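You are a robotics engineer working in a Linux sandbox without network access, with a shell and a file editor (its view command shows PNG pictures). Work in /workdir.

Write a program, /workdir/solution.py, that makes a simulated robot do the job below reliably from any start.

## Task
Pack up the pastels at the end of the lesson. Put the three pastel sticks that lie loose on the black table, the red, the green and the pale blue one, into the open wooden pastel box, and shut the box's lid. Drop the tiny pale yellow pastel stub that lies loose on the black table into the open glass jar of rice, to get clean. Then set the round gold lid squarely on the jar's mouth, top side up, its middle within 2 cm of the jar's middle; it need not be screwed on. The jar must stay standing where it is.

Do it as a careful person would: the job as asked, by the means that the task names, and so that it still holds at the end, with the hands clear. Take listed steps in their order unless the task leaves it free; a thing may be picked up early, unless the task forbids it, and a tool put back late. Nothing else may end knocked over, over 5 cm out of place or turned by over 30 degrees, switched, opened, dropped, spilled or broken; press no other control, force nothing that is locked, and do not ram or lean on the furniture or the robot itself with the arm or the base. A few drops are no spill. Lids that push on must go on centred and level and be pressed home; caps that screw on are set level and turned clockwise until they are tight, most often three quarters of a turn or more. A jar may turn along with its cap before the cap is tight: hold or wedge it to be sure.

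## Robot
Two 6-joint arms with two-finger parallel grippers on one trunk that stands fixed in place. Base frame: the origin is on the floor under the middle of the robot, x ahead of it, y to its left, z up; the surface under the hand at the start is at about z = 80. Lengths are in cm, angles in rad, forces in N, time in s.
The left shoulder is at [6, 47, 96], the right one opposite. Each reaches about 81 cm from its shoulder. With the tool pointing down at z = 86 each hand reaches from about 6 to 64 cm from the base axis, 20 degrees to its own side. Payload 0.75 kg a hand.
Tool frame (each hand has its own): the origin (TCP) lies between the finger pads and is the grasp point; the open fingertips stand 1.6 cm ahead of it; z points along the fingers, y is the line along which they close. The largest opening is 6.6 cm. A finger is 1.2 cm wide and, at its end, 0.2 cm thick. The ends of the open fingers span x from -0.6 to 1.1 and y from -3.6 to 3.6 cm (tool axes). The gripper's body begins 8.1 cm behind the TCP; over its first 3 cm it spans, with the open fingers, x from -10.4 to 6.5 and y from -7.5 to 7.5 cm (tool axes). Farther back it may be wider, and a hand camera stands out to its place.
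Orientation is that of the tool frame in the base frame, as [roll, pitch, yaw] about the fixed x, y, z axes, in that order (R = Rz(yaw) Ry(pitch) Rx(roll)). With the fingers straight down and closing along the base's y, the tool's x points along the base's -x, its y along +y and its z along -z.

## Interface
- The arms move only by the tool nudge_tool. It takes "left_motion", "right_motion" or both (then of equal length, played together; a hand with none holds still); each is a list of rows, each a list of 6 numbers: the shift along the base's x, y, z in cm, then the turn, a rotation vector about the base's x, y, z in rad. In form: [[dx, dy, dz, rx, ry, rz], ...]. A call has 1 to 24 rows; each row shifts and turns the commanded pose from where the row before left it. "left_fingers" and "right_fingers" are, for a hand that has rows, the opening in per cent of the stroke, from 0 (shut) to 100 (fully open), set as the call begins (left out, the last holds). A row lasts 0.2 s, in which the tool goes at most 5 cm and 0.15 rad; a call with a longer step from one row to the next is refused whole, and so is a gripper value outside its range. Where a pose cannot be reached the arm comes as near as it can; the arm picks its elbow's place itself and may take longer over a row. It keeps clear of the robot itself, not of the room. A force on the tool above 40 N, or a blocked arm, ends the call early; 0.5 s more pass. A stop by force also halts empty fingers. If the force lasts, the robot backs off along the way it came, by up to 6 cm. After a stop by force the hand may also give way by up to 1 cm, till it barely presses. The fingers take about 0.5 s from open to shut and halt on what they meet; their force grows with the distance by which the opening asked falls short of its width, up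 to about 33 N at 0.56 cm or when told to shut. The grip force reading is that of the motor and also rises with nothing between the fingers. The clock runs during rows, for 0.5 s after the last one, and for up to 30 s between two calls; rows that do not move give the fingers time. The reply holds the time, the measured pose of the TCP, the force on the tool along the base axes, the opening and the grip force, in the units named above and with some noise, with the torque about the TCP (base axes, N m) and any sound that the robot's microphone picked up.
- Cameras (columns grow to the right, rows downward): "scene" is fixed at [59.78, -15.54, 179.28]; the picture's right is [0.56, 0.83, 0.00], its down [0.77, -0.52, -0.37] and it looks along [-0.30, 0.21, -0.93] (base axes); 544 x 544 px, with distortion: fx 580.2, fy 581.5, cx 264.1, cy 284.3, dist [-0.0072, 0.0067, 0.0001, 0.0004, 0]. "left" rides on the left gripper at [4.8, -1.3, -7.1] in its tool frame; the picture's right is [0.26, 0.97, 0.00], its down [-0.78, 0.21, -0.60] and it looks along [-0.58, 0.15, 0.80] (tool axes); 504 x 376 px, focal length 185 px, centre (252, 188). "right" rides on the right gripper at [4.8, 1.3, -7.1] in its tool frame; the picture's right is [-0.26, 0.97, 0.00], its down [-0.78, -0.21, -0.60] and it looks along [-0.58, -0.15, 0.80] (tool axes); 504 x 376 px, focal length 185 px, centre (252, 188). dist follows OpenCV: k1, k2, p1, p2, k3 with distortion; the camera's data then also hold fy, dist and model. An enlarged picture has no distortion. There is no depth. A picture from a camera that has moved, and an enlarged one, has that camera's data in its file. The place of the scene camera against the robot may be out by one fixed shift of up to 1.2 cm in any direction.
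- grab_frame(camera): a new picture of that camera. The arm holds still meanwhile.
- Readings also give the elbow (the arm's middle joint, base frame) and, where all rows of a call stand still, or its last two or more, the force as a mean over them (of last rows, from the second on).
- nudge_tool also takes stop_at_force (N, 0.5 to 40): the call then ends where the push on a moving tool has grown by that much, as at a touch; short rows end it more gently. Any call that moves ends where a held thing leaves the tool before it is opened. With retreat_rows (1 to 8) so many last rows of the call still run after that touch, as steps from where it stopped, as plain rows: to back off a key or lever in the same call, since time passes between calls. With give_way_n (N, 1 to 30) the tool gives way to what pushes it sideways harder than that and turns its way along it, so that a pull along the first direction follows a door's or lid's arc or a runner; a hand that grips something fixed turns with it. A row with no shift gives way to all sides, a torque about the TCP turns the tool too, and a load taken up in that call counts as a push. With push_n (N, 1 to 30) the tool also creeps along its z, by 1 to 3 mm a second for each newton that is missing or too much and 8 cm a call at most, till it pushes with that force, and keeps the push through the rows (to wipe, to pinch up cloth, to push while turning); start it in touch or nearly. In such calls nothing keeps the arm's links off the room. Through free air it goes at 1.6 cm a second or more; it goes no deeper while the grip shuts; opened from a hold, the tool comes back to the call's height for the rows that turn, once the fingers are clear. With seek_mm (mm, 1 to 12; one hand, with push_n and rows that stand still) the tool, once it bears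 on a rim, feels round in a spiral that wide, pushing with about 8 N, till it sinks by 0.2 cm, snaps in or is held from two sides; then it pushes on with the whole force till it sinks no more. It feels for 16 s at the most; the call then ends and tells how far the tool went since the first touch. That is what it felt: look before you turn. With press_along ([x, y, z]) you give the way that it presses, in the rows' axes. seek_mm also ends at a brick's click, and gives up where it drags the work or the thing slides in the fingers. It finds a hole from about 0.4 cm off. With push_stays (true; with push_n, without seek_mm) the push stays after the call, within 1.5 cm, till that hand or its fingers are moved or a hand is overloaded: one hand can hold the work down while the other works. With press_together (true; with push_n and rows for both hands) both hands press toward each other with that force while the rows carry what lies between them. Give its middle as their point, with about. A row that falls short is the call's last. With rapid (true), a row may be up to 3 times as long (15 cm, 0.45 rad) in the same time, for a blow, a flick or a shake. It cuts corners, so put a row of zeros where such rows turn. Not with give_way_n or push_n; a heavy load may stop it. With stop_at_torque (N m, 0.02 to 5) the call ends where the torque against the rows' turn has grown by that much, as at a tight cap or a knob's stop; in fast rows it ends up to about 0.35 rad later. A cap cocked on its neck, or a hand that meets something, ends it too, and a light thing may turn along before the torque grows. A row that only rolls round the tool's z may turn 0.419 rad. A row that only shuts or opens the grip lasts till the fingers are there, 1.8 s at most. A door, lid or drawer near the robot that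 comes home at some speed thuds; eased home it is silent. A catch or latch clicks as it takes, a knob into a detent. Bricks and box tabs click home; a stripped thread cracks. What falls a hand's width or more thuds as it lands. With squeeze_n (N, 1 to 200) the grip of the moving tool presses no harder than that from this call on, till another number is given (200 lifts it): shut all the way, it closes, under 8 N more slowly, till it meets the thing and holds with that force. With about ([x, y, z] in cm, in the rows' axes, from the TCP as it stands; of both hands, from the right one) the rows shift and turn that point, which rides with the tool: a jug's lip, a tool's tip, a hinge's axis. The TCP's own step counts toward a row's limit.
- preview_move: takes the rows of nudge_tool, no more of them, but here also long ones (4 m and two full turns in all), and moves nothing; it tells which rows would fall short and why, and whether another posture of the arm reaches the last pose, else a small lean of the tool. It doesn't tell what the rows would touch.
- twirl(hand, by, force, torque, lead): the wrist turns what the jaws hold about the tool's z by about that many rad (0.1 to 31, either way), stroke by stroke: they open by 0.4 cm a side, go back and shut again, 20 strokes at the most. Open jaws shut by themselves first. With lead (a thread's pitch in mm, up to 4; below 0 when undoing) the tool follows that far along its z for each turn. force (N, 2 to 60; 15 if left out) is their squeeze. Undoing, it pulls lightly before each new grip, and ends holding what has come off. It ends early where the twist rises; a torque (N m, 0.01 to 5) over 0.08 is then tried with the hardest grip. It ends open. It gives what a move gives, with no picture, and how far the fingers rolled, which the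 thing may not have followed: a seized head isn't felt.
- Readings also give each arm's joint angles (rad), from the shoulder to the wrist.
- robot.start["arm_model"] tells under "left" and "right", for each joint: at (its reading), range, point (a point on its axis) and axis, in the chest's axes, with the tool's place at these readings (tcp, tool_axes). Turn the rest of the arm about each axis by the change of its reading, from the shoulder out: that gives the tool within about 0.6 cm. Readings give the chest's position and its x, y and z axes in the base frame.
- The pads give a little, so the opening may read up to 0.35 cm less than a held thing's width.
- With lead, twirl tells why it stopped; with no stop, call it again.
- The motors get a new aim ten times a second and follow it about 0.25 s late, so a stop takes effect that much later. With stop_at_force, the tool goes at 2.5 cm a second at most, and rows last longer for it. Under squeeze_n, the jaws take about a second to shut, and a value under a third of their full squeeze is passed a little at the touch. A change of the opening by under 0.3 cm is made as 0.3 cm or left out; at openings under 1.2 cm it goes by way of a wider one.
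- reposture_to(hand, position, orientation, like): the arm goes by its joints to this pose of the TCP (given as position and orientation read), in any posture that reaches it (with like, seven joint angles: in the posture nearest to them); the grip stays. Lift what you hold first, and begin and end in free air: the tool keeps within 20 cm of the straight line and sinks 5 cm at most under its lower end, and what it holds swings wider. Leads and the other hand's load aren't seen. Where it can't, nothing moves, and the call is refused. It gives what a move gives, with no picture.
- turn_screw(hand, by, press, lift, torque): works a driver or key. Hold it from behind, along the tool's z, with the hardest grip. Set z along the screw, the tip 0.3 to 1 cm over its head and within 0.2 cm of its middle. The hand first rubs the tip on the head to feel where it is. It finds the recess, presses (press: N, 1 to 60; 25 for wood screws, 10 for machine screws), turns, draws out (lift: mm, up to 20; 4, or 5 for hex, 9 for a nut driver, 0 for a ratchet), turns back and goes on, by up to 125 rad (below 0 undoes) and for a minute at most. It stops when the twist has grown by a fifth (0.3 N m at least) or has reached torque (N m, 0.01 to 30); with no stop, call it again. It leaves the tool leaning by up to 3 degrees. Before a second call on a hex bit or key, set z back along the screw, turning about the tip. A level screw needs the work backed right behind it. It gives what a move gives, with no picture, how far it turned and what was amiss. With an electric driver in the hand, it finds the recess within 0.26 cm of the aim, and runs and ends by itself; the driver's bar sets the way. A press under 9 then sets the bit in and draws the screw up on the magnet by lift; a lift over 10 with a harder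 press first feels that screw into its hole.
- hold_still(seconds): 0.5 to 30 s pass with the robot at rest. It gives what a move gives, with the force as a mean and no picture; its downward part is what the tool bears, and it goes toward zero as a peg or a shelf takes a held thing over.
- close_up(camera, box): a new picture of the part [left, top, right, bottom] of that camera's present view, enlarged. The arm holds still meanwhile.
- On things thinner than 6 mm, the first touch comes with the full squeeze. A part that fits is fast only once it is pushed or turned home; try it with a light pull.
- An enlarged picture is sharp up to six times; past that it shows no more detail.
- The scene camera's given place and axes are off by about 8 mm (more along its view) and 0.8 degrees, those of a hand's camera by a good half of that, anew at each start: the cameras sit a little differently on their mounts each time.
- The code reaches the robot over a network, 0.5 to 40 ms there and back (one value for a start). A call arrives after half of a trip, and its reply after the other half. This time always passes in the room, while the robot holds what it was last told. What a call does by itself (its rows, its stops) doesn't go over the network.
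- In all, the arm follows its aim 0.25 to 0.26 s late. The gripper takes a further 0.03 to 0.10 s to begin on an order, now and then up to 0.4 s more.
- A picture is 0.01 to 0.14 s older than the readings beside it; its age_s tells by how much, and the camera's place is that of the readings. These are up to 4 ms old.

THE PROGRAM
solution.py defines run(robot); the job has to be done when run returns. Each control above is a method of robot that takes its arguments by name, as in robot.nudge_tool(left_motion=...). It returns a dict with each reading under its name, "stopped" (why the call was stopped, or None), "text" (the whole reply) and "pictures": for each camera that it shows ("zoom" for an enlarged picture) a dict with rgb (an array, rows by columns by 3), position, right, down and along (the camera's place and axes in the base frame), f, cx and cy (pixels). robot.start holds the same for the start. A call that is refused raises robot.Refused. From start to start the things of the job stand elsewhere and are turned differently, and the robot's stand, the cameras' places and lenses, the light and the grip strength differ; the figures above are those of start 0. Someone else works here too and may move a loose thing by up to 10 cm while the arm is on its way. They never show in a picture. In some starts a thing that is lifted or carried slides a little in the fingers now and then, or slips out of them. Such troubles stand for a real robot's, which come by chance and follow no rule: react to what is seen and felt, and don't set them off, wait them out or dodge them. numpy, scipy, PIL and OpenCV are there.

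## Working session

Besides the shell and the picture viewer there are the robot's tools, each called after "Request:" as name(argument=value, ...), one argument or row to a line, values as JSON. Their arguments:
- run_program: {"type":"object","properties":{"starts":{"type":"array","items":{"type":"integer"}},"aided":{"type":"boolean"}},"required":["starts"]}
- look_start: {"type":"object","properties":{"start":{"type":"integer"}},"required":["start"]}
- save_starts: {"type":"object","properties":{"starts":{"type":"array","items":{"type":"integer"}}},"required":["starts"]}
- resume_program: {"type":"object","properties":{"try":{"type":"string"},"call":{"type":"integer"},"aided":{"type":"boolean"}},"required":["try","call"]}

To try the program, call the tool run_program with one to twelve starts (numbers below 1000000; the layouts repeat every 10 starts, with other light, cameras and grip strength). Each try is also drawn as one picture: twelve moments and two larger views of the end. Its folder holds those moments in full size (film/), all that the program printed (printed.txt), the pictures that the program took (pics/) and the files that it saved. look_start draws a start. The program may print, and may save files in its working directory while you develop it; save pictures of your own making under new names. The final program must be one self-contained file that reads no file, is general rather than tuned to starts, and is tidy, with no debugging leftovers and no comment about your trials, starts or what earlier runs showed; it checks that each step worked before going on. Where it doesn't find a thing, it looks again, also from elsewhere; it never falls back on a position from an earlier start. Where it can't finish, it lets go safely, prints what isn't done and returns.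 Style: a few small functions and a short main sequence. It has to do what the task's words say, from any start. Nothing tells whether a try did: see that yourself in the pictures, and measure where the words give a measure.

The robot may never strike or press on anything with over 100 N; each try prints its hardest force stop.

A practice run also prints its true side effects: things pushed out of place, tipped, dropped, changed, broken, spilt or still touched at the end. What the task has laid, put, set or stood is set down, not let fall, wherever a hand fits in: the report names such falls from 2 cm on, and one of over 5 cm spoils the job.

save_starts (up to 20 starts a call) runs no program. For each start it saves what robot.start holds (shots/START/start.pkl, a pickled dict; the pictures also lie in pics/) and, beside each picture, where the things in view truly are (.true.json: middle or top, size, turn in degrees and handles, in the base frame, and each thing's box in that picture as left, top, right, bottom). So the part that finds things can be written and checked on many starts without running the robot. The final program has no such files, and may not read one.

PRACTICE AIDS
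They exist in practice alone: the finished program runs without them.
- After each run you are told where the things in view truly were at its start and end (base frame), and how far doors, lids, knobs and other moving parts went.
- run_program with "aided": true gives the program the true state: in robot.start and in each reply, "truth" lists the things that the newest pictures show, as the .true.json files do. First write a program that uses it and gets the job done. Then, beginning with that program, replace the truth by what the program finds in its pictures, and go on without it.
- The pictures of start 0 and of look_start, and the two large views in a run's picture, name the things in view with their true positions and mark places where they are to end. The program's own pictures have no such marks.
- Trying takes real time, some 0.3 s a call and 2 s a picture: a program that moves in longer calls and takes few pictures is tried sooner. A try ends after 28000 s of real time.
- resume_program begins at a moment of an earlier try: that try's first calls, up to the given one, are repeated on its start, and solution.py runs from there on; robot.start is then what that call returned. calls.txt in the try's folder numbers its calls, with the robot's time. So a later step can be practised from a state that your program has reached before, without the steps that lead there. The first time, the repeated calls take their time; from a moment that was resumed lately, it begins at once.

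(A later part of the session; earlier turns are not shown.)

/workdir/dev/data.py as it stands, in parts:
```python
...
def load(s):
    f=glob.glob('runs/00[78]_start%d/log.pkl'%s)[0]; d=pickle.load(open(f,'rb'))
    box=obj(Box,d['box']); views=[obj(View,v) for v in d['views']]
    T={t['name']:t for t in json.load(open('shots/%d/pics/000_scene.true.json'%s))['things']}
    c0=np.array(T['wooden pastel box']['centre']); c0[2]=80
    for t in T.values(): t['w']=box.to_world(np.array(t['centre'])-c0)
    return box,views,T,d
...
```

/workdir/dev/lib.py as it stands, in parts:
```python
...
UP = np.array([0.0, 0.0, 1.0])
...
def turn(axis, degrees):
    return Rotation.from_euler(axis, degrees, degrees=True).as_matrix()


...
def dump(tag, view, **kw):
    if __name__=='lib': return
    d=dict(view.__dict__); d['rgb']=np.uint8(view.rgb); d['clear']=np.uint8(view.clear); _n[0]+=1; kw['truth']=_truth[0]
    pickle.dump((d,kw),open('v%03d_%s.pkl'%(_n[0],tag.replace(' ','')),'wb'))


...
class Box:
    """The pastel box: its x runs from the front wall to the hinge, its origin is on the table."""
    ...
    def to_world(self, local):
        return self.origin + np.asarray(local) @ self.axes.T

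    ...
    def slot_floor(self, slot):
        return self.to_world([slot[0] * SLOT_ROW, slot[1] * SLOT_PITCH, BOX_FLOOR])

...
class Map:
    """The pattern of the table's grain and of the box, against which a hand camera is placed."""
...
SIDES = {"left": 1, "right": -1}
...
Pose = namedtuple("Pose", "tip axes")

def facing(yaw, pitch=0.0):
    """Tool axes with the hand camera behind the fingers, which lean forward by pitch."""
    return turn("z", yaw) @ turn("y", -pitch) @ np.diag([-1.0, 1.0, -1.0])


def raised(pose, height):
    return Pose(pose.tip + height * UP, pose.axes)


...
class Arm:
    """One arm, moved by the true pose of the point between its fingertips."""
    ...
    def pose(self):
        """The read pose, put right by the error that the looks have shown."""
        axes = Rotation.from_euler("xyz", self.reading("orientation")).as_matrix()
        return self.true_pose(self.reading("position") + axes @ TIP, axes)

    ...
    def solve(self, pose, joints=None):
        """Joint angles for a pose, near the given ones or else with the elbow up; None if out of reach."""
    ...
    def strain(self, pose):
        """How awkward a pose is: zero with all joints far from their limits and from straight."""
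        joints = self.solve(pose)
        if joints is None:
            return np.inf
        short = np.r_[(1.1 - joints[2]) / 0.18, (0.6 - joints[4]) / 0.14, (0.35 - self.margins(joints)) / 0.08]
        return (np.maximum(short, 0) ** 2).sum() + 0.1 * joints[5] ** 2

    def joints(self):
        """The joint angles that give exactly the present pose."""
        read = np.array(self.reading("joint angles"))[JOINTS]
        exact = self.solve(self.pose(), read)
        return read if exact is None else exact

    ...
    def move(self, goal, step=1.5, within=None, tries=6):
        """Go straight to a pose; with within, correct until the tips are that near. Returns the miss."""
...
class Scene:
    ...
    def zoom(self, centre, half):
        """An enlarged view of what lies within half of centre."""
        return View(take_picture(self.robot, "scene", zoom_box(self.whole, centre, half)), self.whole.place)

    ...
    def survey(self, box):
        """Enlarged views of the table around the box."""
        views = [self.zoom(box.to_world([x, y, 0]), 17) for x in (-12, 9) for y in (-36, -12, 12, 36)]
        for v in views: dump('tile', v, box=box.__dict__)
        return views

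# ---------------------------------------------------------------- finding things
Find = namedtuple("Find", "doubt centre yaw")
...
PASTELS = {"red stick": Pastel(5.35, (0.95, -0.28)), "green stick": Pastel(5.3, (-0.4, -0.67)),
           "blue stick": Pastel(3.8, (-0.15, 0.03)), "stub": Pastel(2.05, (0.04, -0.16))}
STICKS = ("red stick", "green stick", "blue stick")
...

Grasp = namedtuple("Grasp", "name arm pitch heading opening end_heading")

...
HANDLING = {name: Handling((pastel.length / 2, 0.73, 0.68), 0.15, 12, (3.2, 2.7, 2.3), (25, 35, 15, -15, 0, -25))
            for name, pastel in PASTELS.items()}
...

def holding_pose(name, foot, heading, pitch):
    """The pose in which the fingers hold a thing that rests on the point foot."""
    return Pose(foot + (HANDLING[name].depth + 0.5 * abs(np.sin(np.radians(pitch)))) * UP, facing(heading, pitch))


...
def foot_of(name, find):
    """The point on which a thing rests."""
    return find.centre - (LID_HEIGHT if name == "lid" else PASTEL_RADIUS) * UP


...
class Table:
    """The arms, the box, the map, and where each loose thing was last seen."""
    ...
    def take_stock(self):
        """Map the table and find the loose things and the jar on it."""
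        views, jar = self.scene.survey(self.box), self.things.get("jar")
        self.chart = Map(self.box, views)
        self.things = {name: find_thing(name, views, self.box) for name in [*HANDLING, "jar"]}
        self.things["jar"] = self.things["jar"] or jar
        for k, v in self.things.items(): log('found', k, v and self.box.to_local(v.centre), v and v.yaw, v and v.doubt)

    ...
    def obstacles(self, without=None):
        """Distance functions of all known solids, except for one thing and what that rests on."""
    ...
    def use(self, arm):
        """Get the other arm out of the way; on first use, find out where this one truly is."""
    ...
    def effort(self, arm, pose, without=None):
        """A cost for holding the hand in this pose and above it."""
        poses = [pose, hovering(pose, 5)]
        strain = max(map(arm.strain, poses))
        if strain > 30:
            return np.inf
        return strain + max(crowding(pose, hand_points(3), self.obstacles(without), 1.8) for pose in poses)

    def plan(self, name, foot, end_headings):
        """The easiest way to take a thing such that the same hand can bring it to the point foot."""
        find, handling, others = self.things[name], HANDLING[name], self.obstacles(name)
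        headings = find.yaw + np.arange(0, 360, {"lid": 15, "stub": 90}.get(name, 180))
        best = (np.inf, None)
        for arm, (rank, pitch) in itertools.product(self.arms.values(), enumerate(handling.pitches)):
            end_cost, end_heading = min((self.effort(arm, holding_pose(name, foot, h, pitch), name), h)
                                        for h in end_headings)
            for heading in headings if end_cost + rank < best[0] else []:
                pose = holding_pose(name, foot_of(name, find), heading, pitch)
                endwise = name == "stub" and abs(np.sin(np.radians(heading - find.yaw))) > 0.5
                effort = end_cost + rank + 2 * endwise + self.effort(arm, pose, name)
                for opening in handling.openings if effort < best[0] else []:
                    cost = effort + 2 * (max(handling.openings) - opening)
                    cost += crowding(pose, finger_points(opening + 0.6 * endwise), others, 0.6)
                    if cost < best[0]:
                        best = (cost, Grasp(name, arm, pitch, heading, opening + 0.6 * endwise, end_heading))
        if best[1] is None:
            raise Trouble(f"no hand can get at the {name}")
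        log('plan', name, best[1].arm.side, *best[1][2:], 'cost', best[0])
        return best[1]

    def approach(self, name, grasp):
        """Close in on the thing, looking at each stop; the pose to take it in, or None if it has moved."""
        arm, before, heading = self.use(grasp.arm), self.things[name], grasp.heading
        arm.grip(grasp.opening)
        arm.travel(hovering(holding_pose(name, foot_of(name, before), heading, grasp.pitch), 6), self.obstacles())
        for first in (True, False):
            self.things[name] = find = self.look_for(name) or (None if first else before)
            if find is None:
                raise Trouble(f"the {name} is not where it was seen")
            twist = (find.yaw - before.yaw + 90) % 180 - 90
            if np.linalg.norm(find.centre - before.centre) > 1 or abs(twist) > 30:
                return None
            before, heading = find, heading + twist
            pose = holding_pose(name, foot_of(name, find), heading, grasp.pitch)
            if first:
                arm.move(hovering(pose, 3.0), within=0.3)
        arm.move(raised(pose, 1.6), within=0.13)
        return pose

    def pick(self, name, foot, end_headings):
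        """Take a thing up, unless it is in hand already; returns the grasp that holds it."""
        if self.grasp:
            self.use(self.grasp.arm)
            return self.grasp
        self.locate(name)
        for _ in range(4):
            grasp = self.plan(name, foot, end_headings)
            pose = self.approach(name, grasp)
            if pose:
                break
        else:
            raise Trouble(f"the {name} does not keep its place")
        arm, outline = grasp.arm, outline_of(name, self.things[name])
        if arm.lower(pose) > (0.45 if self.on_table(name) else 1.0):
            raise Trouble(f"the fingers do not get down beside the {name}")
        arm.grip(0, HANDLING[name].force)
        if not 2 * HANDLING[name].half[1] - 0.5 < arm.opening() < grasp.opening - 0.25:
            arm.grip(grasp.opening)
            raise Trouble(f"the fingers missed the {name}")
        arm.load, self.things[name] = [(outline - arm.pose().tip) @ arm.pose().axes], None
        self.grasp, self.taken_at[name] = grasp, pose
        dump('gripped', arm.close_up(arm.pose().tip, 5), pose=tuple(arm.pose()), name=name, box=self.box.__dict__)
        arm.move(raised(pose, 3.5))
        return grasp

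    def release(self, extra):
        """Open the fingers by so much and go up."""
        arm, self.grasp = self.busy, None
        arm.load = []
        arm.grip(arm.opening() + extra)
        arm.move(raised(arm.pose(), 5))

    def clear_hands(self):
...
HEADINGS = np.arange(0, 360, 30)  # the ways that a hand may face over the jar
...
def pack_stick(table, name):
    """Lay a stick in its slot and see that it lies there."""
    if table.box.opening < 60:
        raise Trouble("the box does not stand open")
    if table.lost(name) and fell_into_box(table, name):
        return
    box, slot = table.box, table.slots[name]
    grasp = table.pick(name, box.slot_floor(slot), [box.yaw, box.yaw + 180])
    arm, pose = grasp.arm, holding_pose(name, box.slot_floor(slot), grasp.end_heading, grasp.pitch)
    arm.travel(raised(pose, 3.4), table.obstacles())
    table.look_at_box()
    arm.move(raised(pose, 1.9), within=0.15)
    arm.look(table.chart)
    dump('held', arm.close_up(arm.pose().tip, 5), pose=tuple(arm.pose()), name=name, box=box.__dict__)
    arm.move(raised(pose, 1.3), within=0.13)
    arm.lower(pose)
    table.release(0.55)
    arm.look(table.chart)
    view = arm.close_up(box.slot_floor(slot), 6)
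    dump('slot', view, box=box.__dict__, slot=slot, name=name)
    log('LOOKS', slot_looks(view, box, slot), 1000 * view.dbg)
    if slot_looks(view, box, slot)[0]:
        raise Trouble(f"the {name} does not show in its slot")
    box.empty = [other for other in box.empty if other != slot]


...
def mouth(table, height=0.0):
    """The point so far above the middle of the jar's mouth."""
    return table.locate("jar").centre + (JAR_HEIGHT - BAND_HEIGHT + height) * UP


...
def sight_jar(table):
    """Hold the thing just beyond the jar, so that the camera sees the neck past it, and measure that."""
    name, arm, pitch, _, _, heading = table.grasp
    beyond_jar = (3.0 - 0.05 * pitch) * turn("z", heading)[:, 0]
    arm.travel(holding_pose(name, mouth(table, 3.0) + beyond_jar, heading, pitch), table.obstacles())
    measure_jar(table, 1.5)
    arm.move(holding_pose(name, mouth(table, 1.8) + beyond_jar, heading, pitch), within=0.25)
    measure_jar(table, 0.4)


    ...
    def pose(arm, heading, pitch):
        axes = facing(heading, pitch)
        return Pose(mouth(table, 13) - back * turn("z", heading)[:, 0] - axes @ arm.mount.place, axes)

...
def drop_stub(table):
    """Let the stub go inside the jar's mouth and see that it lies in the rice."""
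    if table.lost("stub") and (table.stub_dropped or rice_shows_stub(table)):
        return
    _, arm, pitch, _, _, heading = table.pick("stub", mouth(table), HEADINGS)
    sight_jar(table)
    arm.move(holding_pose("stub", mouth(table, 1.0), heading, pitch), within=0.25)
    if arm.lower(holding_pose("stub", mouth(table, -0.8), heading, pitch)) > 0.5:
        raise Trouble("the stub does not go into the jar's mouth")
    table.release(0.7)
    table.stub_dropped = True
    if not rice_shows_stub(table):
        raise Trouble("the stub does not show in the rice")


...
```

```bash
cd /workdir; cp dev/lib.py dev/lib_old.py; python3 - <<'EOF'
def edit(p, pairs):
    s=open(p).read()
    for old,new in pairs:
        assert s.count(old)==1, (p, old, s.count(old))
        s=s.replace(old,new)
    open(p,'w').write(s)
edit('src/e_arm.py', [
('''def facing(yaw, pitch=0.0):
    """Tool axes with the hand camera behind the fingers, which lean forward by pitch."""
    return turn("z", yaw) @ turn("y", -pitch) @ np.diag([-1.0, 1.0, -1.0])
''','''def facing(yaw, pitch=0.0, roll=0.0):
    """Tool axes with the hand camera behind the fingers, which lean forward by pitch and sideways by roll."""
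    return turn("z", yaw) @ turn("x", roll) @ turn("y", -pitch) @ np.diag([-1.0, 1.0, -1.0])
'''),
('''        """How awkward a pose is: zero with all joints far from their limits and from straight."""
''','''        """How awkward a pose is. Near a straight elbow, mere friction reads as a force that stops the arm."""
'''),
('(1.1 - joints[2]) / 0.18','(1.2 - joints[2]) / 0.16'),
])
edit('src/f_scene.py', [
('''        views = [self.zoom(box.to_world([x, y, 0]), 17) for x in (-12, 9) for y in (-36, -12, 12, 36)]
        for v in views: dump('tile', v, box=box.__dict__)
        return views
''','''        return [self.zoom(box.to_world([x, y, 0]), 17) for x in (-12, 9) for y in (-36, -12, 12, 36)]
''')])
edit('src/h_job.py', [
('"name arm pitch heading opening end_heading")','"name arm pitch heading opening end_heading end_roll")'),
('''def holding_pose(name, foot, heading, pitch):
    """The pose in which the fingers hold a thing that rests on the point foot."""
    return Pose(foot + (HANDLING[name].depth + 0.5 * abs(np.sin(np.radians(pitch)))) * UP, facing(heading, pitch))
''','''def holding_pose(name, foot, heading, pitch, roll=0):
    """The pose in which the fingers hold a thing that rests on the point foot."""
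    height = HANDLING[name].depth + 0.5 * abs(np.sin(np.radians([pitch, roll]))).sum()
    return Pose(foot + height * UP, facing(heading, pitch, roll))
'''),
('''        self.chart = Map(self.box, views)
''','''        for v in views: dump('tile', v, box=self.box.__dict__)
        self.chart = Map(self.box, views)
'''),
('''        """The easiest way to take a thing such that the same hand can bring it to the point foot."""
        find, handling, others = self.things[name], HANDLING[name], self.obstacles(name)
        headings = find.yaw + np.arange(0, 360, {"lid": 15, "stub": 90}.get(name, 180))
''','''        """The easiest way to take a thing such that the same hand can bring it to the point foot.

        A stick is round, so the hand may lay it down rolled to one side, and reaches farther that way.
        """
        find, handling, others = self.things[name], HANDLING[name], self.obstacles(name)
        headings = find.yaw + np.arange(0, 360, {"lid": 15, "stub": 90}.get(name, 180))
        ends = list(itertools.product(end_headings, (0, -6, 6, -12, 12) if name in STICKS else (0,)))
'''),
('''            end_cost, end_heading = min((self.effort(arm, holding_pose(name, foot, h, pitch), name), h)
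                                        for h in end_headings)
''','''            end_cost, *end = min((self.effort(arm, holding_pose(name, foot, h, pitch, r), name) + abs(r) / 5, h, r)
                                 for h, r in ends)
'''),
('opening + 0.6 * endwise, end_heading))','opening + 0.6 * endwise, *end))'),
('heading, grasp.pitch), 6), self.obstacles())','heading, grasp.pitch), 7), self.obstacles())'),
('''        for _ in range(4):
            grasp = self.plan(name, foot, end_headings)
''','''        for _ in range(4):
            grasp = self.plan(name, foot, end_headings)
            if not grasp.arm.looks:  # its first look tells how far the arm truly has to reach
                self.use(grasp.arm)
                grasp = self.plan(name, foot, end_headings)
'''),
('''        """Open the fingers by so much and go up."""
''','''        """Open the fingers by so much and draw them up, in their own plane."""
'''),
('''        arm.move(raised(arm.pose(), 5))
''','''        tip, axes = arm.pose()
        arm.move(Pose(tip + 5 * (UP - axes[2, 1] * axes[:, 1]), axes))
'''),
])
edit('src/i_steps.py', [
('''    arm, pose = grasp.arm, holding_pose(name, box.slot_floor(slot), grasp.end_heading, grasp.pitch)
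''','''    arm, pose = grasp.arm, holding_pose(name, box.slot_floor(slot), grasp.end_heading, grasp.pitch, grasp.end_roll)
'''),
('''    name, arm, pitch, _, _, heading = table.grasp
''','''    name, arm, pitch, _, _, heading, _ = table.grasp
'''),
('''    _, arm, pitch, _, _, heading = table.pick("stub", mouth(table), HEADINGS)
''','''    _, arm, pitch, _, _, heading, _ = table.pick("stub", mouth(table), HEADINGS)
'''),
])
EOF
./build.sh; cat > dev/t45.py <<'EOF'
import sys, importlib, pickle, time, numpy as np
sys.path.insert(0,'dev')
src=open('dev/%s.py'%sys.argv[1]).read(); G={'__name__':'lib'}; exec(src,G); globals().update({k:v for k,v in G.items() if k!='__name__'})
G['log']=lambda *a: None
class FakeRobot:
    def __init__(s,k=0): s.start=pickle.load(open('shots/%d/start.pkl'%k,'rb'))
rb=FakeRobot(); rng=np.random.default_rng(1)
REG={'red stick':((-11,2),(17.5,27)),'green stick':((-2,9),(17.5,32)),'blue stick':((-16,-10),(1,17)),'stub':((-15,6),(-41,-17)),'jar':((-7,5),(-25,-19)),'lid':((0,0),(-33,-33))}
slots={'red stick':(-1,-1),'green stick':(1,0),'blue stick':(1,3)}
for rep in range(int(sys.argv[2])):
  for bx,by in [(45,-3),(40,-3),(45,2),(45,12),(40,7)]:
    t=Table.__new__(Table); t.arms={k:Arm(rb,k) for k in SIDES}; t.box=box=Box(bx,by,0); t.busy=None; t.things={}
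    for n in ['lid','jar',*PASTELS]:
        while True:
            c=box.to_world([rng.uniform(*REG[n][0]),rng.uniform(*REG[n][1]),{'lid':1.5,'jar':11.35}.get(n,.68)])
            if n in('lid','jar') or min(o(c[None])[0] for o in t.obstacles())>(2.7 if n=='stub' else 3.2 if n!='blue stick' else 2.3): break
        t.things[n]=Find(0,c,0 if n in('lid','jar') else rng.uniform(0,180))
    out=[]; t0=time.time()
    for n in [*STICKS,'stub','lid']:
        if n=='stub': box.opening=0
        foot=box.slot_floor(slots[n]) if n in STICKS else mouth(t)
        try:
            g=t.plan(n,foot,[0,180] if n in STICKS else HEADINGS); r=[g.end_roll] if len(g)>6 else []
            pe=holding_pose(n,foot,g.end_heading,g.pitch,*r)
            if n not in STICKS: pe=holding_pose(n,mouth(t,3)+(3-0.05*g.pitch)*turn('z',g.end_heading)[:,0],g.end_heading,g.pitch)
            qe=g.arm.solve(raised(pe,2 if n in STICKS else 0)); qp=g.arm.solve(holding_pose(n,foot_of(n,t.things[n]),g.heading,g.pitch))
            out.append('%s%3d/%3d e%.2f p%.2f w%.2f'%(g.arm.side[0],g.pitch,r[0] if r else 0,qe[2] if qe is not None else -1,qp[2],qp[4]))
        except Trouble: out.append('%-26s'%'   NONE')
        t.things[n]=None
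    print('%d %2d'%(bx,by),' | '.join(out),'%.0fs'%(time.time()-t0),flush=True)
EOF
(timeout 500 python3 dev/t45.py lib_old 5 > /tmp/old.txt 2>&1 &) ; timeout 500 python3 dev/t45.py lib 5 > /tmp/new.txt 2>&1; sort -s -k1,2 /tmp/old.txt; echo; sort -s -k1,2 /tmp/new.txt
```

```text
1481 solution.py
40  7 l-15/  0 e1.37 p1.86 w1.11 | l 25/  0 e1.39 p1.88 w0.78 | l 25/  0 e1.82 p2.11 w0.42 | r  0/  0 e1.23 p1.93 w0.84 | r 25/  0 e1.76 p2.05 w0.71 3s
40  7 l 25/  0 e1.45 p2.12 w0.81 | l 25/  0 e1.39 p1.94 w0.44 | l 25/  0 e1.82 p2.23 w0.25 | r  0/  0 e1.03 p2.10 w0.77 | r  0/  0 e1.02 p1.86 w0.87 2s
40  7 l 25/  0 e1.45 p2.33 w0.63 | l 25/  0 e1.39 p2.01 w0.61 | l 25/  0 e1.82 p1.65 w1.31 | r  0/  0 e1.21 p1.97 w0.82 | r 25/  0 e1.75 p2.05 w0.71 2s
40  7 l 15/  0 e1.35 p2.14 w0.48 | l 25/  0 e1.39 p1.91 w0.60 | l 25/  0 e1.82 p1.51 w1.40 | r 25/  0 e1.74 p1.98 w0.42 | r  0/  0 e1.17 p1.86 w0.87 2s
40  7 l 15/  0 e1.35 p2.26 w0.43 | l 25/  0 e1.39 p2.02 w0.64 | l-15/  0 e1.71 p1.46 w1.29 | r  0/  0 e1.09 p2.31 w0.69 | r  0/  0 e1.08 p1.86 w0.87 3s
40 -3 l 35/  0 e0.90 p2.38 w0.42 | l 35/  0 e0.93 p1.57 w1.11 | l 25/  0 e1.44 p2.26 w0.37 | r  0/  0 e1.41 p2.35 w0.67 | r-15/  0 e1.03 p1.93 w0.99 3s
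40 -3 l 35/  0 e0.90 p1.44 w1.26 | l 35/  0 e0.93 p1.89 w0.72 | l 25/  0 e1.44 p1.97 w0.35 | r 25/  0 e1.99 p2.52 w0.44 | r-15/  0 e1.20 p2.12 w0.75 2s
40 -3 l 25/  0 e0.77 p2.17 w0.26 | l 35/  0 e0.93 p2.20 w0.28 | l 25/  0 e1.44 p1.81 w0.51 | r  0/  0 e1.71 p2.46 w0.64 | r  0/  0 e1.71 p2.06 w0.79 2s
40 -3 l 35/  0 e0.90 p1.97 w0.88 | l 35/  0 e0.93 p2.05 w0.52 | l 25/  0 e1.44 p2.03 w0.72 | r  0/  0 e1.28 p2.07 w0.78 | r  0/  0 e1.27 p2.04 w0.80 2s
40 -3 l-25/  0 e0.80 p1.62 w1.37 | l 35/  0 e0.93 p1.56 w0.89 | l 25/  0 e1.44 p1.52 w1.23 | r  0/  0 e1.35 p2.44 w0.65 | r  0/  0 e1.34 p2.04 w0.80 2s
45  2 l 25/  0 e1.00 p2.07 w0.42 | l 35/  0 e1.07 p1.55 w0.99 | l 25/  0 e1.47 p1.94 w0.55 | r-25/  0 e1.00 p1.26 w1.35 | r  0/  0 e1.36 p1.76 w0.92 3s
45  2 l 25/  0 e1.00 p1.57 w1.37 | l 25/  0 e0.89 p1.87 w0.48 | l-15/  0 e1.34 p1.63 w1.22 | r  0/  0 e1.28 p2.06 w0.79 | r 15/  0 e1.61 p1.96 w0.65 2s
45  2 l 15/  0 e0.83 p2.15 w0.49 | l 25/  0 e0.89 p1.79 w0.50 | l 25/  0 e1.47 p1.76 w0.98 | r  0/  0 e1.06 p2.33 w0.68 | r  0/  0 e1.05 p1.77 w0.91 2s
45  2 l 25/  0 e1.00 p2.19 w0.39 | l 25/  0 e0.89 p2.00 w0.48 | l-15/  0 e1.34 p1.44 w1.30 | r  0/  0 e1.07 p2.11 w0.76 | r  0/  0 e1.06 p1.77 w0.91 2s
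45  2 l 25/  0 e1.00 p1.69 w0.99 | l 25/  0 e0.89 p2.14 w0.30 | l 25/  0 e1.47 p1.93 w0.36 | r  0/  0 e1.21 p2.18 w0.74 | r 15/  0 e1.56 p1.99 w0.58 2s
45 -3 l 35/  0 e0.71 p2.26 w0.15 | l 35/  0 e0.65 p1.93 w0.51 | l 25/  0 e1.25 p1.18 w1.41 | r  0/  0 e1.40 p2.12 w0.76 | r  0/  0 e1.39 p1.84 w0.89 2s
45 -3 l 35/  0 e0.71 p1.53 w1.19 | l 35/  0 e0.65 p1.81 w0.46 | l-15/  0 e1.11 p1.32 w1.36 | r 25/  0 e1.77 p1.73 w1.11 | r-15/  0 e1.05 p1.91 w0.83 3s
45 -3 l 35/  0 e0.71 p1.29 w1.41 | l 35/  0 e0.65 p0.73 w1.51 | l 25/  0 e1.25 p1.88 w0.45 | r  0/  0 e0.98 p1.87 w0.87 | r 15/  0 e1.39 p2.08 w0.51 2s
45 -3 l 35/  0 e0.71 p1.89 w0.96 | l 35/  0 e0.65 p1.62 w0.70 | l 25/  0 e1.25 p1.62 w0.64 | r  0/  0 e1.14 p2.21 w0.72 | r 15/  0 e1.50 p1.73 w1.09 2s
45 -3 l 35/  0 e0.71 p2.08 w0.19 |    NONE                    | l 25/  0 e1.25 p1.80 w0.64 | r-25/  0 e1.05 p2.29 w0.57 | r  0/  0 e1.32 p1.84 w0.88 2s
45 12 l 15/  0 e1.43 p2.09 w0.50 | l 25/  0 e1.43 p1.83 w0.76 | l-15/  0 e1.67 p1.89 w1.10 | r  0/  0 e0.96 p1.41 w1.07 | r-15/  0 e1.30 p1.47 w1.13 3s
45 12 l 25/  0 e1.55 p2.25 w0.72 | l 25/  0 e1.43 p1.98 w0.87 | l 25/  0 e1.79 p2.33 w0.66 | r 15/  0 e1.02 p1.97 w0.76 | r 15/  0 e1.01 p1.81 w0.63 3s
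45 12 l 25/  0 e1.55 p2.06 w0.59 | l 25/  0 e1.43 p1.98 w0.35 | l 25/  0 e1.79 p2.12 w0.75 | r 15/  0 e1.00 p2.14 w0.51 | r 15/  0 e0.99 p1.81 w0.63 3s
45 12 l 15/  0 e1.43 p2.28 w0.47 | l 25/  0 e1.43 p1.56 w1.37 | l 25/  0 e1.79 p1.90 w0.79 | r  0/  0 e1.05 p2.06 w0.78 | r 15/  0 e1.43 p1.74 w0.75 2s
45 12 l 25/  0 e1.55 p1.57 w1.34 | l 25/  0 e1.43 p2.15 w0.56 | l 25/  0 e1.79 p1.74 w1.20 | r-15/  0 e1.31 p1.93 w0.57 | r 15/  0 e0.87 p1.55 w1.03 3s

40  7 l-15/  0 e1.37 p1.86 w1.11 | l 25/  0 e1.39 p1.88 w0.78 | l 25/  0 e1.82 p2.11 w0.42 | r  0/  0 e1.23 p1.93 w0.84 | r 25/  0 e1.76 p2.05 w0.71 4s
40  7 l 25/  0 e1.45 p2.12 w0.81 | l 25/  0 e1.39 p1.94 w0.44 | l 25/  0 e1.82 p2.23 w0.25 | r  0/  0 e1.03 p2.10 w0.77 | r  0/  0 e1.02 p1.86 w0.87 4s
40  7 l 25/  0 e1.45 p2.33 w0.63 | l 25/  0 e1.39 p2.01 w0.61 | l 25/  0 e1.82 p1.65 w1.31 | r  0/  0 e1.21 p1.97 w0.82 | r 25/  0 e1.75 p2.05 w0.71 4s
40  7 l 15/  0 e1.35 p2.14 w0.48 | l 25/  0 e1.39 p1.91 w0.60 | l 25/  0 e1.82 p1.51 w1.40 | r 25/  0 e1.74 p1.98 w0.42 | r  0/  0 e1.17 p1.86 w0.87 4s
40  7 l 15/  0 e1.35 p2.26 w0.43 | l 25/  0 e1.39 p2.02 w0.64 | l-15/  0 e1.71 p1.46 w1.29 | r  0/  0 e1.09 p2.31 w0.69 | r  0/  0 e1.08 p1.86 w0.87 4s
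40 -3 l 25/-12 e1.11 p1.65 w1.33 | l 25/-12 e1.08 p1.58 w1.04 | l 25/  0 e1.44 p2.26 w0.37 | r  0/  0 e1.41 p2.35 w0.67 | r-15/  0 e1.03 p1.93 w0.99 4s
40 -3 l 25/-12 e1.11 p1.48 w1.16 | l 25/-12 e1.08 p1.82 w0.72 | l 25/  0 e1.44 p1.97 w0.35 | r 25/  0 e1.99 p2.52 w0.44 | r-15/  0 e1.20 p2.12 w0.75 4s
40 -3 l 15/-12 e1.00 p2.02 w0.53 | l 25/-12 e1.08 p2.08 w0.38 | l 25/  0 e1.44 p1.81 w0.51 | r  0/  0 e1.71 p2.46 w0.64 | r  0/  0 e1.71 p2.06 w0.79 4s
40 -3 l 25/-12 e1.11 p1.94 w0.82 | l 25/-12 e1.08 p1.95 w0.56 | l 25/  0 e1.44 p2.03 w0.72 | r  0/  0 e1.28 p2.07 w0.78 | r  0/  0 e1.27 p2.04 w0.80 4s
40 -3 l 15/-12 e1.00 p2.24 w0.44 | l 35/  0 e0.93 p1.56 w0.89 | l 25/  0 e1.44 p1.52 w1.23 | r  0/  0 e1.35 p2.44 w0.65 | r  0/  0 e1.34 p2.04 w0.80 4s
45  2 l 25/  0 e1.00 p2.07 w0.42 | l 35/  0 e1.07 p1.55 w0.99 | l 25/  0 e1.47 p1.94 w0.55 | r-25/  0 e1.00 p1.26 w1.35 | r  0/  0 e1.36 p1.76 w0.92 5s
45  2 l 25/  0 e1.00 p1.57 w1.37 | l 25/ -6 e1.03 p1.87 w0.48 | l-15/  0 e1.34 p1.63 w1.22 | r  0/  0 e1.28 p2.06 w0.79 | r 15/  0 e1.61 p1.96 w0.65 4s
45  2 l 15/-12 e1.14 p2.15 w0.49 | l 25/ -6 e1.03 p1.79 w0.50 | l 25/  0 e1.47 p1.76 w0.98 | r  0/  0 e1.06 p2.33 w0.68 | r  0/  0 e1.05 p1.77 w0.91 4s
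45  2 l 25/  0 e1.00 p2.19 w0.39 | l 25/ -6 e1.03 p2.00 w0.48 | l-15/  0 e1.34 p1.44 w1.30 | r  0/  0 e1.07 p2.11 w0.76 | r  0/  0 e1.06 p1.77 w0.91 4s
45  2 l 25/  0 e1.00 p1.69 w0.99 | l 25/ -6 e1.03 p2.14 w0.30 | l 25/  0 e1.47 p1.93 w0.36 | r  0/  0 e1.21 p2.18 w0.74 | r 15/  0 e1.56 p1.99 w0.58 4s
45 -3 l 25/-12 e0.94 p2.12 w0.30 | l 25/-12 e0.82 p1.82 w0.58 | l 25/  0 e1.25 p1.18 w1.41 | r  0/  0 e1.40 p2.12 w0.76 | r  0/  0 e1.39 p1.84 w0.89 4s
45 -3 l 25/-12 e0.94 p1.55 w1.10 | l 25/-12 e0.82 p1.68 w0.59 | l 25/  0 e1.25 p2.04 w0.32 | r 25/  0 e1.77 p1.73 w1.11 | r-15/  0 e1.11 p1.91 w0.83 4s
45 -3 l 25/-12 e0.94 p1.62 w0.97 | l 25/-12 e0.82 p0.79 w1.43 | l 25/  0 e1.25 p1.88 w0.45 | r  0/  0 e0.98 p1.87 w0.87 | r 15/  0 e1.39 p2.08 w0.51 4s
45 -3 l 25/-12 e0.94 p1.89 w0.88 | l 25/-12 e0.82 p1.51 w0.77 | l 25/  0 e1.25 p1.62 w0.64 | r  0/  0 e1.14 p2.21 w0.72 | r 15/  0 e1.50 p1.73 w1.09 4s
45 -3 l 25/-12 e0.94 p1.94 w0.39 | l 25/-12 e0.82 p2.13 w0.28 | l 25/  0 e1.25 p1.80 w0.64 | r-25/  0 e1.05 p2.29 w0.57 | r  0/  0 e1.32 p1.84 w0.88 5s
45 12 l 15/  0 e1.43 p2.09 w0.50 | l 25/  0 e1.43 p1.83 w0.76 | l-15/  0 e1.67 p1.89 w1.10 | r  0/  0 e0.97 p1.41 w1.07 | r-15/  0 e1.30 p1.47 w1.13 4s
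45 12 l 25/  0 e1.55 p2.25 w0.72 | l 25/  0 e1.43 p1.98 w0.87 | l 25/  0 e1.79 p2.33 w0.66 | r 15/  0 e1.02 p1.97 w0.76 | r 15/  0 e1.01 p1.81 w0.63 4s
45 12 l 25/  0 e1.55 p2.06 w0.59 | l 25/  0 e1.43 p1.98 w0.35 | l 25/  0 e1.79 p2.12 w0.75 | r 15/  0 e1.00 p2.14 w0.51 | r 15/  0 e0.99 p1.81 w0.63 4s
45 12 l 15/  0 e1.43 p2.28 w0.47 | l 25/  0 e1.43 p1.56 w1.37 | l 25/  0 e1.79 p1.90 w0.79 | r  0/  0 e1.05 p2.06 w0.78 | r 15/  0 e1.43 p1.74 w0.75 5s
45 12 l 25/  0 e1.55 p1.57 w1.34 | l 25/  0 e1.43 p2.15 w0.56 | l 25/  0 e1.79 p1.74 w1.20 | r-15/  0 e1.31 p1.93 w0.57 | r 15/  0 e0.87 p1.55 w1.03 5s
```

Request:
run_program(
  starts=[51234,774,2444,4877,447,4433],
  aided=true,
)

```text
start 51234: the program ran to its end; ended at 269 s after 230 calls; force stops 0; side effects: none; picture: runs/027_start51234/film.png
truly, at the start (base frame, cm): scarlet pastel middle [41.3, 23.9, 80.6], turned -30.0 degrees; wooden pastel box middle [40.0, -3.0, 81.1], turned -90.0 degrees; leaf green pastel middle [47.9, 18.7, 80.6], turned 6.0 degrees; sky blue pastel middle [24.6, 11.5, 80.7], turned -34.0 degrees; pastel box lid middle [51.9, -3.0, 90.5], turned to 104.0 degrees (shut 0.0, open 104.0); butter pastel stub middle [30.3, -34.1, 80.7], turned -72.0 degrees; rice jar middle [41.9, -25.3, 86.4], turned 161.0 degrees; jar lid middle [40.0, -36.0, 80.7], turned -90.0 degrees; lemon pastel middle [35.7, 4.4, 81.5], turned 3.0 degrees; white pastel middle [36.0, 7.9, 81.5], turned -1.0 degrees; gold pastel middle [36.3, 0.5, 81.4], turned 2.0 degrees; ochre pastel middle [36.0, -2.9, 81.5], turned -1.0 degrees; cobalt pastel middle [43.8, 4.2, 81.4], turned 2.0 degrees; turquoise pastel middle [44.1, 0.6, 81.4], turned -2.0 degrees; rose pastel middle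 [35.8, -13.9, 81.4], turned 1.0 degrees; crimson pastel middle [36.0, -10.2, 81.4], turned 0.0 degrees
truly, at the end (base frame, cm): wooden pastel box middle [39.9, -2.7, 81.1], turned -91.0 degrees; pastel box lid middle [39.8, -2.7, 83.3], turned to -0.0 degrees (shut 0.0, open 104.0); butter pastel stub middle [41.7, -25.1, 83.2], turned -144.0 degrees; rice jar middle [41.8, -25.3, 86.4], turned 161.0 degrees; jar lid middle [41.8, -25.3, 92.7], turned 164.0 degrees; cream pastel middle [53.8, -52.4, 80.7], turned -52.0 degrees; graphite stick middle [52.1, -29.1, 80.3], turned 122.0 degrees; oak moulding sample middle [53.0, -24.5, 80.5], turned 108.0 degrees
truly, parts that move: pastel box lid turns from 0 (shut) to 104 (open) degrees: 104 at the start, -0 to 104 on the way, -0 at the end; fixative pump slides from 0 (shut) to 6 (open) mm: -0 at the start, -0 to -0 on the way, -0 at the end
All done.

start 774: the program ran to its end; ended at 276 s after 250 calls; force stops 0; side effects: none; picture: runs/027_start774/film.png
truly, at the start (base frame, cm): scarlet pastel middle [41.3, 23.9, 80.6], turned -30.0 degrees; wooden pastel box middle [40.0, -3.0, 81.1], turned -90.0 degrees; leaf green pastel middle [47.9, 18.7, 80.6], turned 6.0 degrees; sky blue pastel middle [24.6, 11.5, 80.7], turned -34.0 degrees; pastel box lid middle [51.9, -3.0, 90.5], turned to 104.0 degrees (shut 0.0, open 104.0); butter pastel stub middle [30.3, -34.1, 80.7], turned -72.0 degrees; rice jar middle [41.9, -25.3, 86.4], turned 161.0 degrees; jar lid middle [40.0, -36.0, 80.7], turned -90.0 degrees; lemon pastel middle [35.7, 4.4, 81.5], turned 3.0 degrees; gold pastel middle [36.3, 0.5, 81.4], turned 2.0 degrees; white pastel middle [36.0, 7.9, 81.5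], turned -1.0 degrees; ochre pastel middle [36.0, -2.9, 81.5], turned -1.0 degrees; cobalt pastel middle [43.8, 4.2, 81.4], turned 2.0 degrees; turquoise pastel middle [44.1, 0.6, 81.4], turned -2.0 degrees; crimson pastel middle [36.0, -10.2, 81.4], turned 0.0 degrees; pine green pastel middle [44.2, -6.6, 81.4], turned -2.0 degrees
truly, at the end (base frame, cm): wooden pastel box middle [40.0, -3.0, 81.1], turned -91.0 degrees; pastel box lid middle [39.9, -3.0, 83.3], turned to -0.0 degrees (shut 0.0, open 104.0); butter pastel stub middle [41.9, -25.3, 83.2], turned -151.0 degrees; rice jar middle [41.9, -25.3, 86.4], turned 161.0 degrees; jar lid middle [41.9, -25.3, 92.7], turned 164.0 degrees; graphite stick middle [52.1, -29.1, 80.3], turned 122.0 degrees; cream pastel middle [53.8, -52.4, 80.7], turned -52.0 degrees
truly, parts that move: pastel box lid turns from 0 (shut) to 104 (open) degrees: 104 at the start, -0 to 104 on the way, -0 at the end; fixative pump slides from 0 (shut) to 6 (open) mm: -0 at the start, -0 to -0 on the way, -0 at the end
All done.

start 2444: the program ran to its end; ended at 268 s after 233 calls; force stops 0; side effects: none; picture: runs/027_start2444/film.png
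truly, at the start (base frame, cm): scarlet pastel middle [41.3, 23.9, 80.6], turned -30.0 degrees; wooden pastel box middle [40.0, -3.0, 81.1], turned -90.0 degrees; leaf green pastel middle [47.9, 18.7, 80.6], turned 6.0 degrees; sky blue pastel middle [24.6, 11.5, 80.7], turned -34.0 degrees; pastel box lid middle [51.9, -3.0, 90.5], turned to 104.0 degrees (shut 0.0, open 104.0); butter pastel stub middle [30.3, -34.1, 80.7], turned -72.0 degrees; rice jar middle [41.9, -25.3, 86.4], turned 161.0 degrees; jar lid middle [40.0, -36.0, 80.7], turned -90.0 degrees; white pastel middle [36.0, 7.9, 81.5], turned -1.0 degrees; lemon pastel middle [35.7, 4.4, 81.5], turned 3.0 degrees; gold pastel middle [36.3, 0.5, 81.4], turned 2.0 degrees; ochre pastel middle [36.0, -2.9, 81.5], turned -1.0 degrees; cobalt pastel middle [43.8, 4.2, 81.4], turned 2.0 degrees; rose pastel middle [35.8, -13.9, 81.4], turned 1.0 degrees; turquoise pastel middle [44.1, 0.6, 81.4], turned -2.0 degrees; crimson pastel middle [36.0, -10.2, 81.4], turned 0.0 degrees
truly, at the end (base frame, cm): wooden pastel box middle [39.9, -2.8, 81.1], turned -91.0 degrees; pastel box lid middle [39.8, -2.8, 83.3], turned to -0.0 degrees (shut 0.0, open 104.0); butter pastel stub middle [42.2, -25.6, 83.1], turned -154.0 degrees; rice jar middle [42.0, -25.4, 86.4], turned 161.0 degrees; jar lid middle [42.0, -25.4, 92.7], turned 165.0 degrees; graphite stick middle [52.1, -29.1, 80.3], turned 122.0 degrees; cream pastel middle [53.8, -52.4, 80.7], turned -52.0 degrees
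truly, parts that move: pastel box lid turns from 0 (shut) to 104 (open) degrees: 104 at the start, -0 to 104 on the way, -0 at the end; fixative pump slides from 0 (shut) to 6 (open) mm: -0 at the start, -0 to -0 on the way, -0 at the end
All done.

start 4877: the program ran to its end; ended at 326 s after 284 calls; force stops 0; side effects: none; picture: runs/027_start4877/film.png
truly, at the start (base frame, cm): scarlet pastel middle [34.5, 26.4, 80.6], turned -15.0 degrees; wooden pastel box middle [45.0, 2.0, 81.1], turned -90.0 degrees; leaf green pastel middle [43.6, 19.8, 80.6], turned 94.0 degrees; sky blue pastel middle [29.8, 17.2, 80.7], turned 151.0 degrees; pastel box lid middle [56.9, 2.0, 90.5], turned to 104.0 degrees (shut 0.0, open 104.0); butter pastel stub middle [38.9, -35.3, 80.7], turned 19.0 degrees; rice jar middle [49.8, -17.1, 86.4], turned -96.0 degrees; jar lid middle [45.0, -31.0, 80.7], turned -90.0 degrees; lemon pastel middle [40.7, 9.4, 81.5], turned 3.0 degrees; gold pastel middle [41.3, 5.5, 81.4], turned 2.0 degrees; ochre pastel middle [41.0, 2.1, 81.5], turned -1.0 degrees; white pastel middle [41.0, 12.9, 81.5], turned -1.0 degrees; rose pastel middle [40.8, -8.9, 81.4], turned 1.0 degrees; crimson pastel middle [41.0, -5.2, 81.4], turned 0.0 degrees; cobalt pastel middle [48.8, 9.2, 81.4], turned 2.0 degrees; turquoise pastel middle [49.1, 5.6, 81.4], turned -2.0 degrees
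truly, at the end (base frame, cm): wooden pastel box middle [44.9, 2.1, 81.1], turned -90.0 degrees; pastel box lid middle [44.9, 2.1, 83.3], turned to -0.0 degrees (shut 0.0, open 104.0); butter pastel stub middle [49.8, -17.5, 83.1], turned 163.0 degrees; rice jar middle [49.6, -17.0, 86.4], turned -96.0 degrees; jar lid middle [49.6, -17.0, 92.7], turned -101.0 degrees
truly, parts that move: pastel box lid turns from 0 (shut) to 104 (open) degrees: 104 at the start, -0 to 104 on the way, -0 at the end; fixative pump slides from 0 (shut) to 6 (open) mm: -0 at the start, -0 to -0 on the way, -0 at the end
All done.

start 447: the program ran to its end; ended at 289 s after 232 calls; force stops 0; side effects: none; picture: runs/027_start447/film.png
truly, at the start (base frame, cm): scarlet pastel middle [34.5, 26.4, 80.6], turned -15.0 degrees; wooden pastel box middle [45.0, 2.0, 81.1], turned -90.0 degrees; leaf green pastel middle [43.6, 19.8, 80.6], turned 94.0 degrees; sky blue pastel middle [29.8, 17.2, 80.7], turned 151.0 degrees; pastel box lid middle [56.9, 2.0, 90.5], turned to 104.0 degrees (shut 0.0, open 104.0); butter pastel stub middle [38.9, -35.3, 80.7], turned 19.0 degrees; rice jar middle [49.8, -17.1, 86.4], turned -96.0 degrees; jar lid middle [45.0, -31.0, 80.7], turned -90.0 degrees; lemon pastel middle [40.7, 9.4, 81.5], turned 3.0 degrees; gold pastel middle [41.3, 5.5, 81.4], turned 2.0 degrees; ochre pastel middle [41.0, 2.1, 81.5], turned -1.0 degrees; white pastel middle [41.0, 12.9, 81.5], turned -1.0 degrees; crimson pastel middle [41.0, -5.2, 81.4], turned 0.0 degrees; rose pastel middle [40.8, -8.9, 81.4], turned 1.0 degrees; cobalt pastel middle [48.8, 9.2, 81.4], turned 2.0 degrees; turquoise pastel middle [49.1, 5.6, 81.4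], turned -2.0 degrees
truly, at the end (base frame, cm): wooden pastel box middle [44.9, 2.3, 81.1], turned -90.0 degrees; pastel box lid middle [44.8, 2.3, 83.3], turned to -0.0 degrees (shut 0.0, open 104.0); butter pastel stub middle [49.3, -17.3, 83.1], turned 33.0 degrees; rice jar middle [49.7, -17.2, 86.4], turned -95.0 degrees; jar lid middle [49.7, -17.2, 92.7], turned -105.0 degrees
truly, parts that move: pastel box lid turns from 0 (shut) to 104 (open) degrees: 104 at the start, -0 to 104 on the way, -0 at the end; fixative pump slides from 0 (shut) to 6 (open) mm: -0 at the start, -0 to -0 on the way, -0 at the end
All done.

start 4433: the program ran to its end; ended at 306 s after 256 calls; force stops 0; side effects: none; picture: runs/027_start4433/film.png
truly, at the start (base frame, cm): scarlet pastel middle [36.3, 29.7, 80.6], turned -8.0 degrees; wooden pastel box middle [40.0, 12.0, 81.1], turned -90.0 degrees; leaf green pastel middle [38.1, 41.7, 80.6], turned -157.0 degrees; sky blue pastel middle [26.8, 13.7, 80.7], turned 53.0 degrees; pastel box lid middle [51.9, 12.0, 90.5], turned to 104.0 degrees (shut 0.0, open 104.0); butter pastel stub middle [27.3, -28.2, 80.7], turned -123.0 degrees; rice jar middle [33.2, -7.2, 86.4], turned -100.0 degrees; jar lid middle [40.0, -21.0, 80.7], turned -90.0 degrees; lemon pastel middle [35.7, 19.4, 81.5], turned 3.0 degrees; gold pastel middle [36.3, 15.5, 81.4], turned 2.0 degrees; white pastel middle [36.0, 22.9, 81.5], turned -1.0 degrees; ochre pastel middle [36.0, 12.1, 81.5], turned -1.0 degrees; rose pastel middle [35.8, 1.1, 81.4], turned 1.0 degrees; cobalt pastel middle [43.8, 19.2, 81.4], turned 2.0 degrees; turquoise pastel middle [44.1, 15.6, 81.4], turned -2.0 degrees; crimson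 pastel middle [36.0, 4.8, 81.4], turned 0.0 degrees
truly, at the end (base frame, cm): wooden pastel box middle [40.0, 12.0, 81.1], turned -90.0 degrees; pastel box lid middle [39.9, 12.0, 83.3], turned to -0.0 degrees (shut 0.0, open 104.0); butter pastel stub middle [33.1, -6.8, 83.2], turned -140.0 degrees; rice jar middle [33.2, -7.2, 86.4], turned -100.0 degrees; jar lid middle [33.2, -7.2, 92.7], turned -66.0 degrees; cream pastel middle [53.8, -37.4, 80.7], turned -52.0 degrees
truly, parts that move: pastel box lid turns from 0 (shut) to 104 (open) degrees: 104 at the start, -0 to 104 on the way, -0 at the end; fixative pump slides from 0 (shut) to 6 (open) mm: -0 at the start, -0 to -0 on the way, -0 at the end
Trouble: the red stick is not where it was seen
All done.
```

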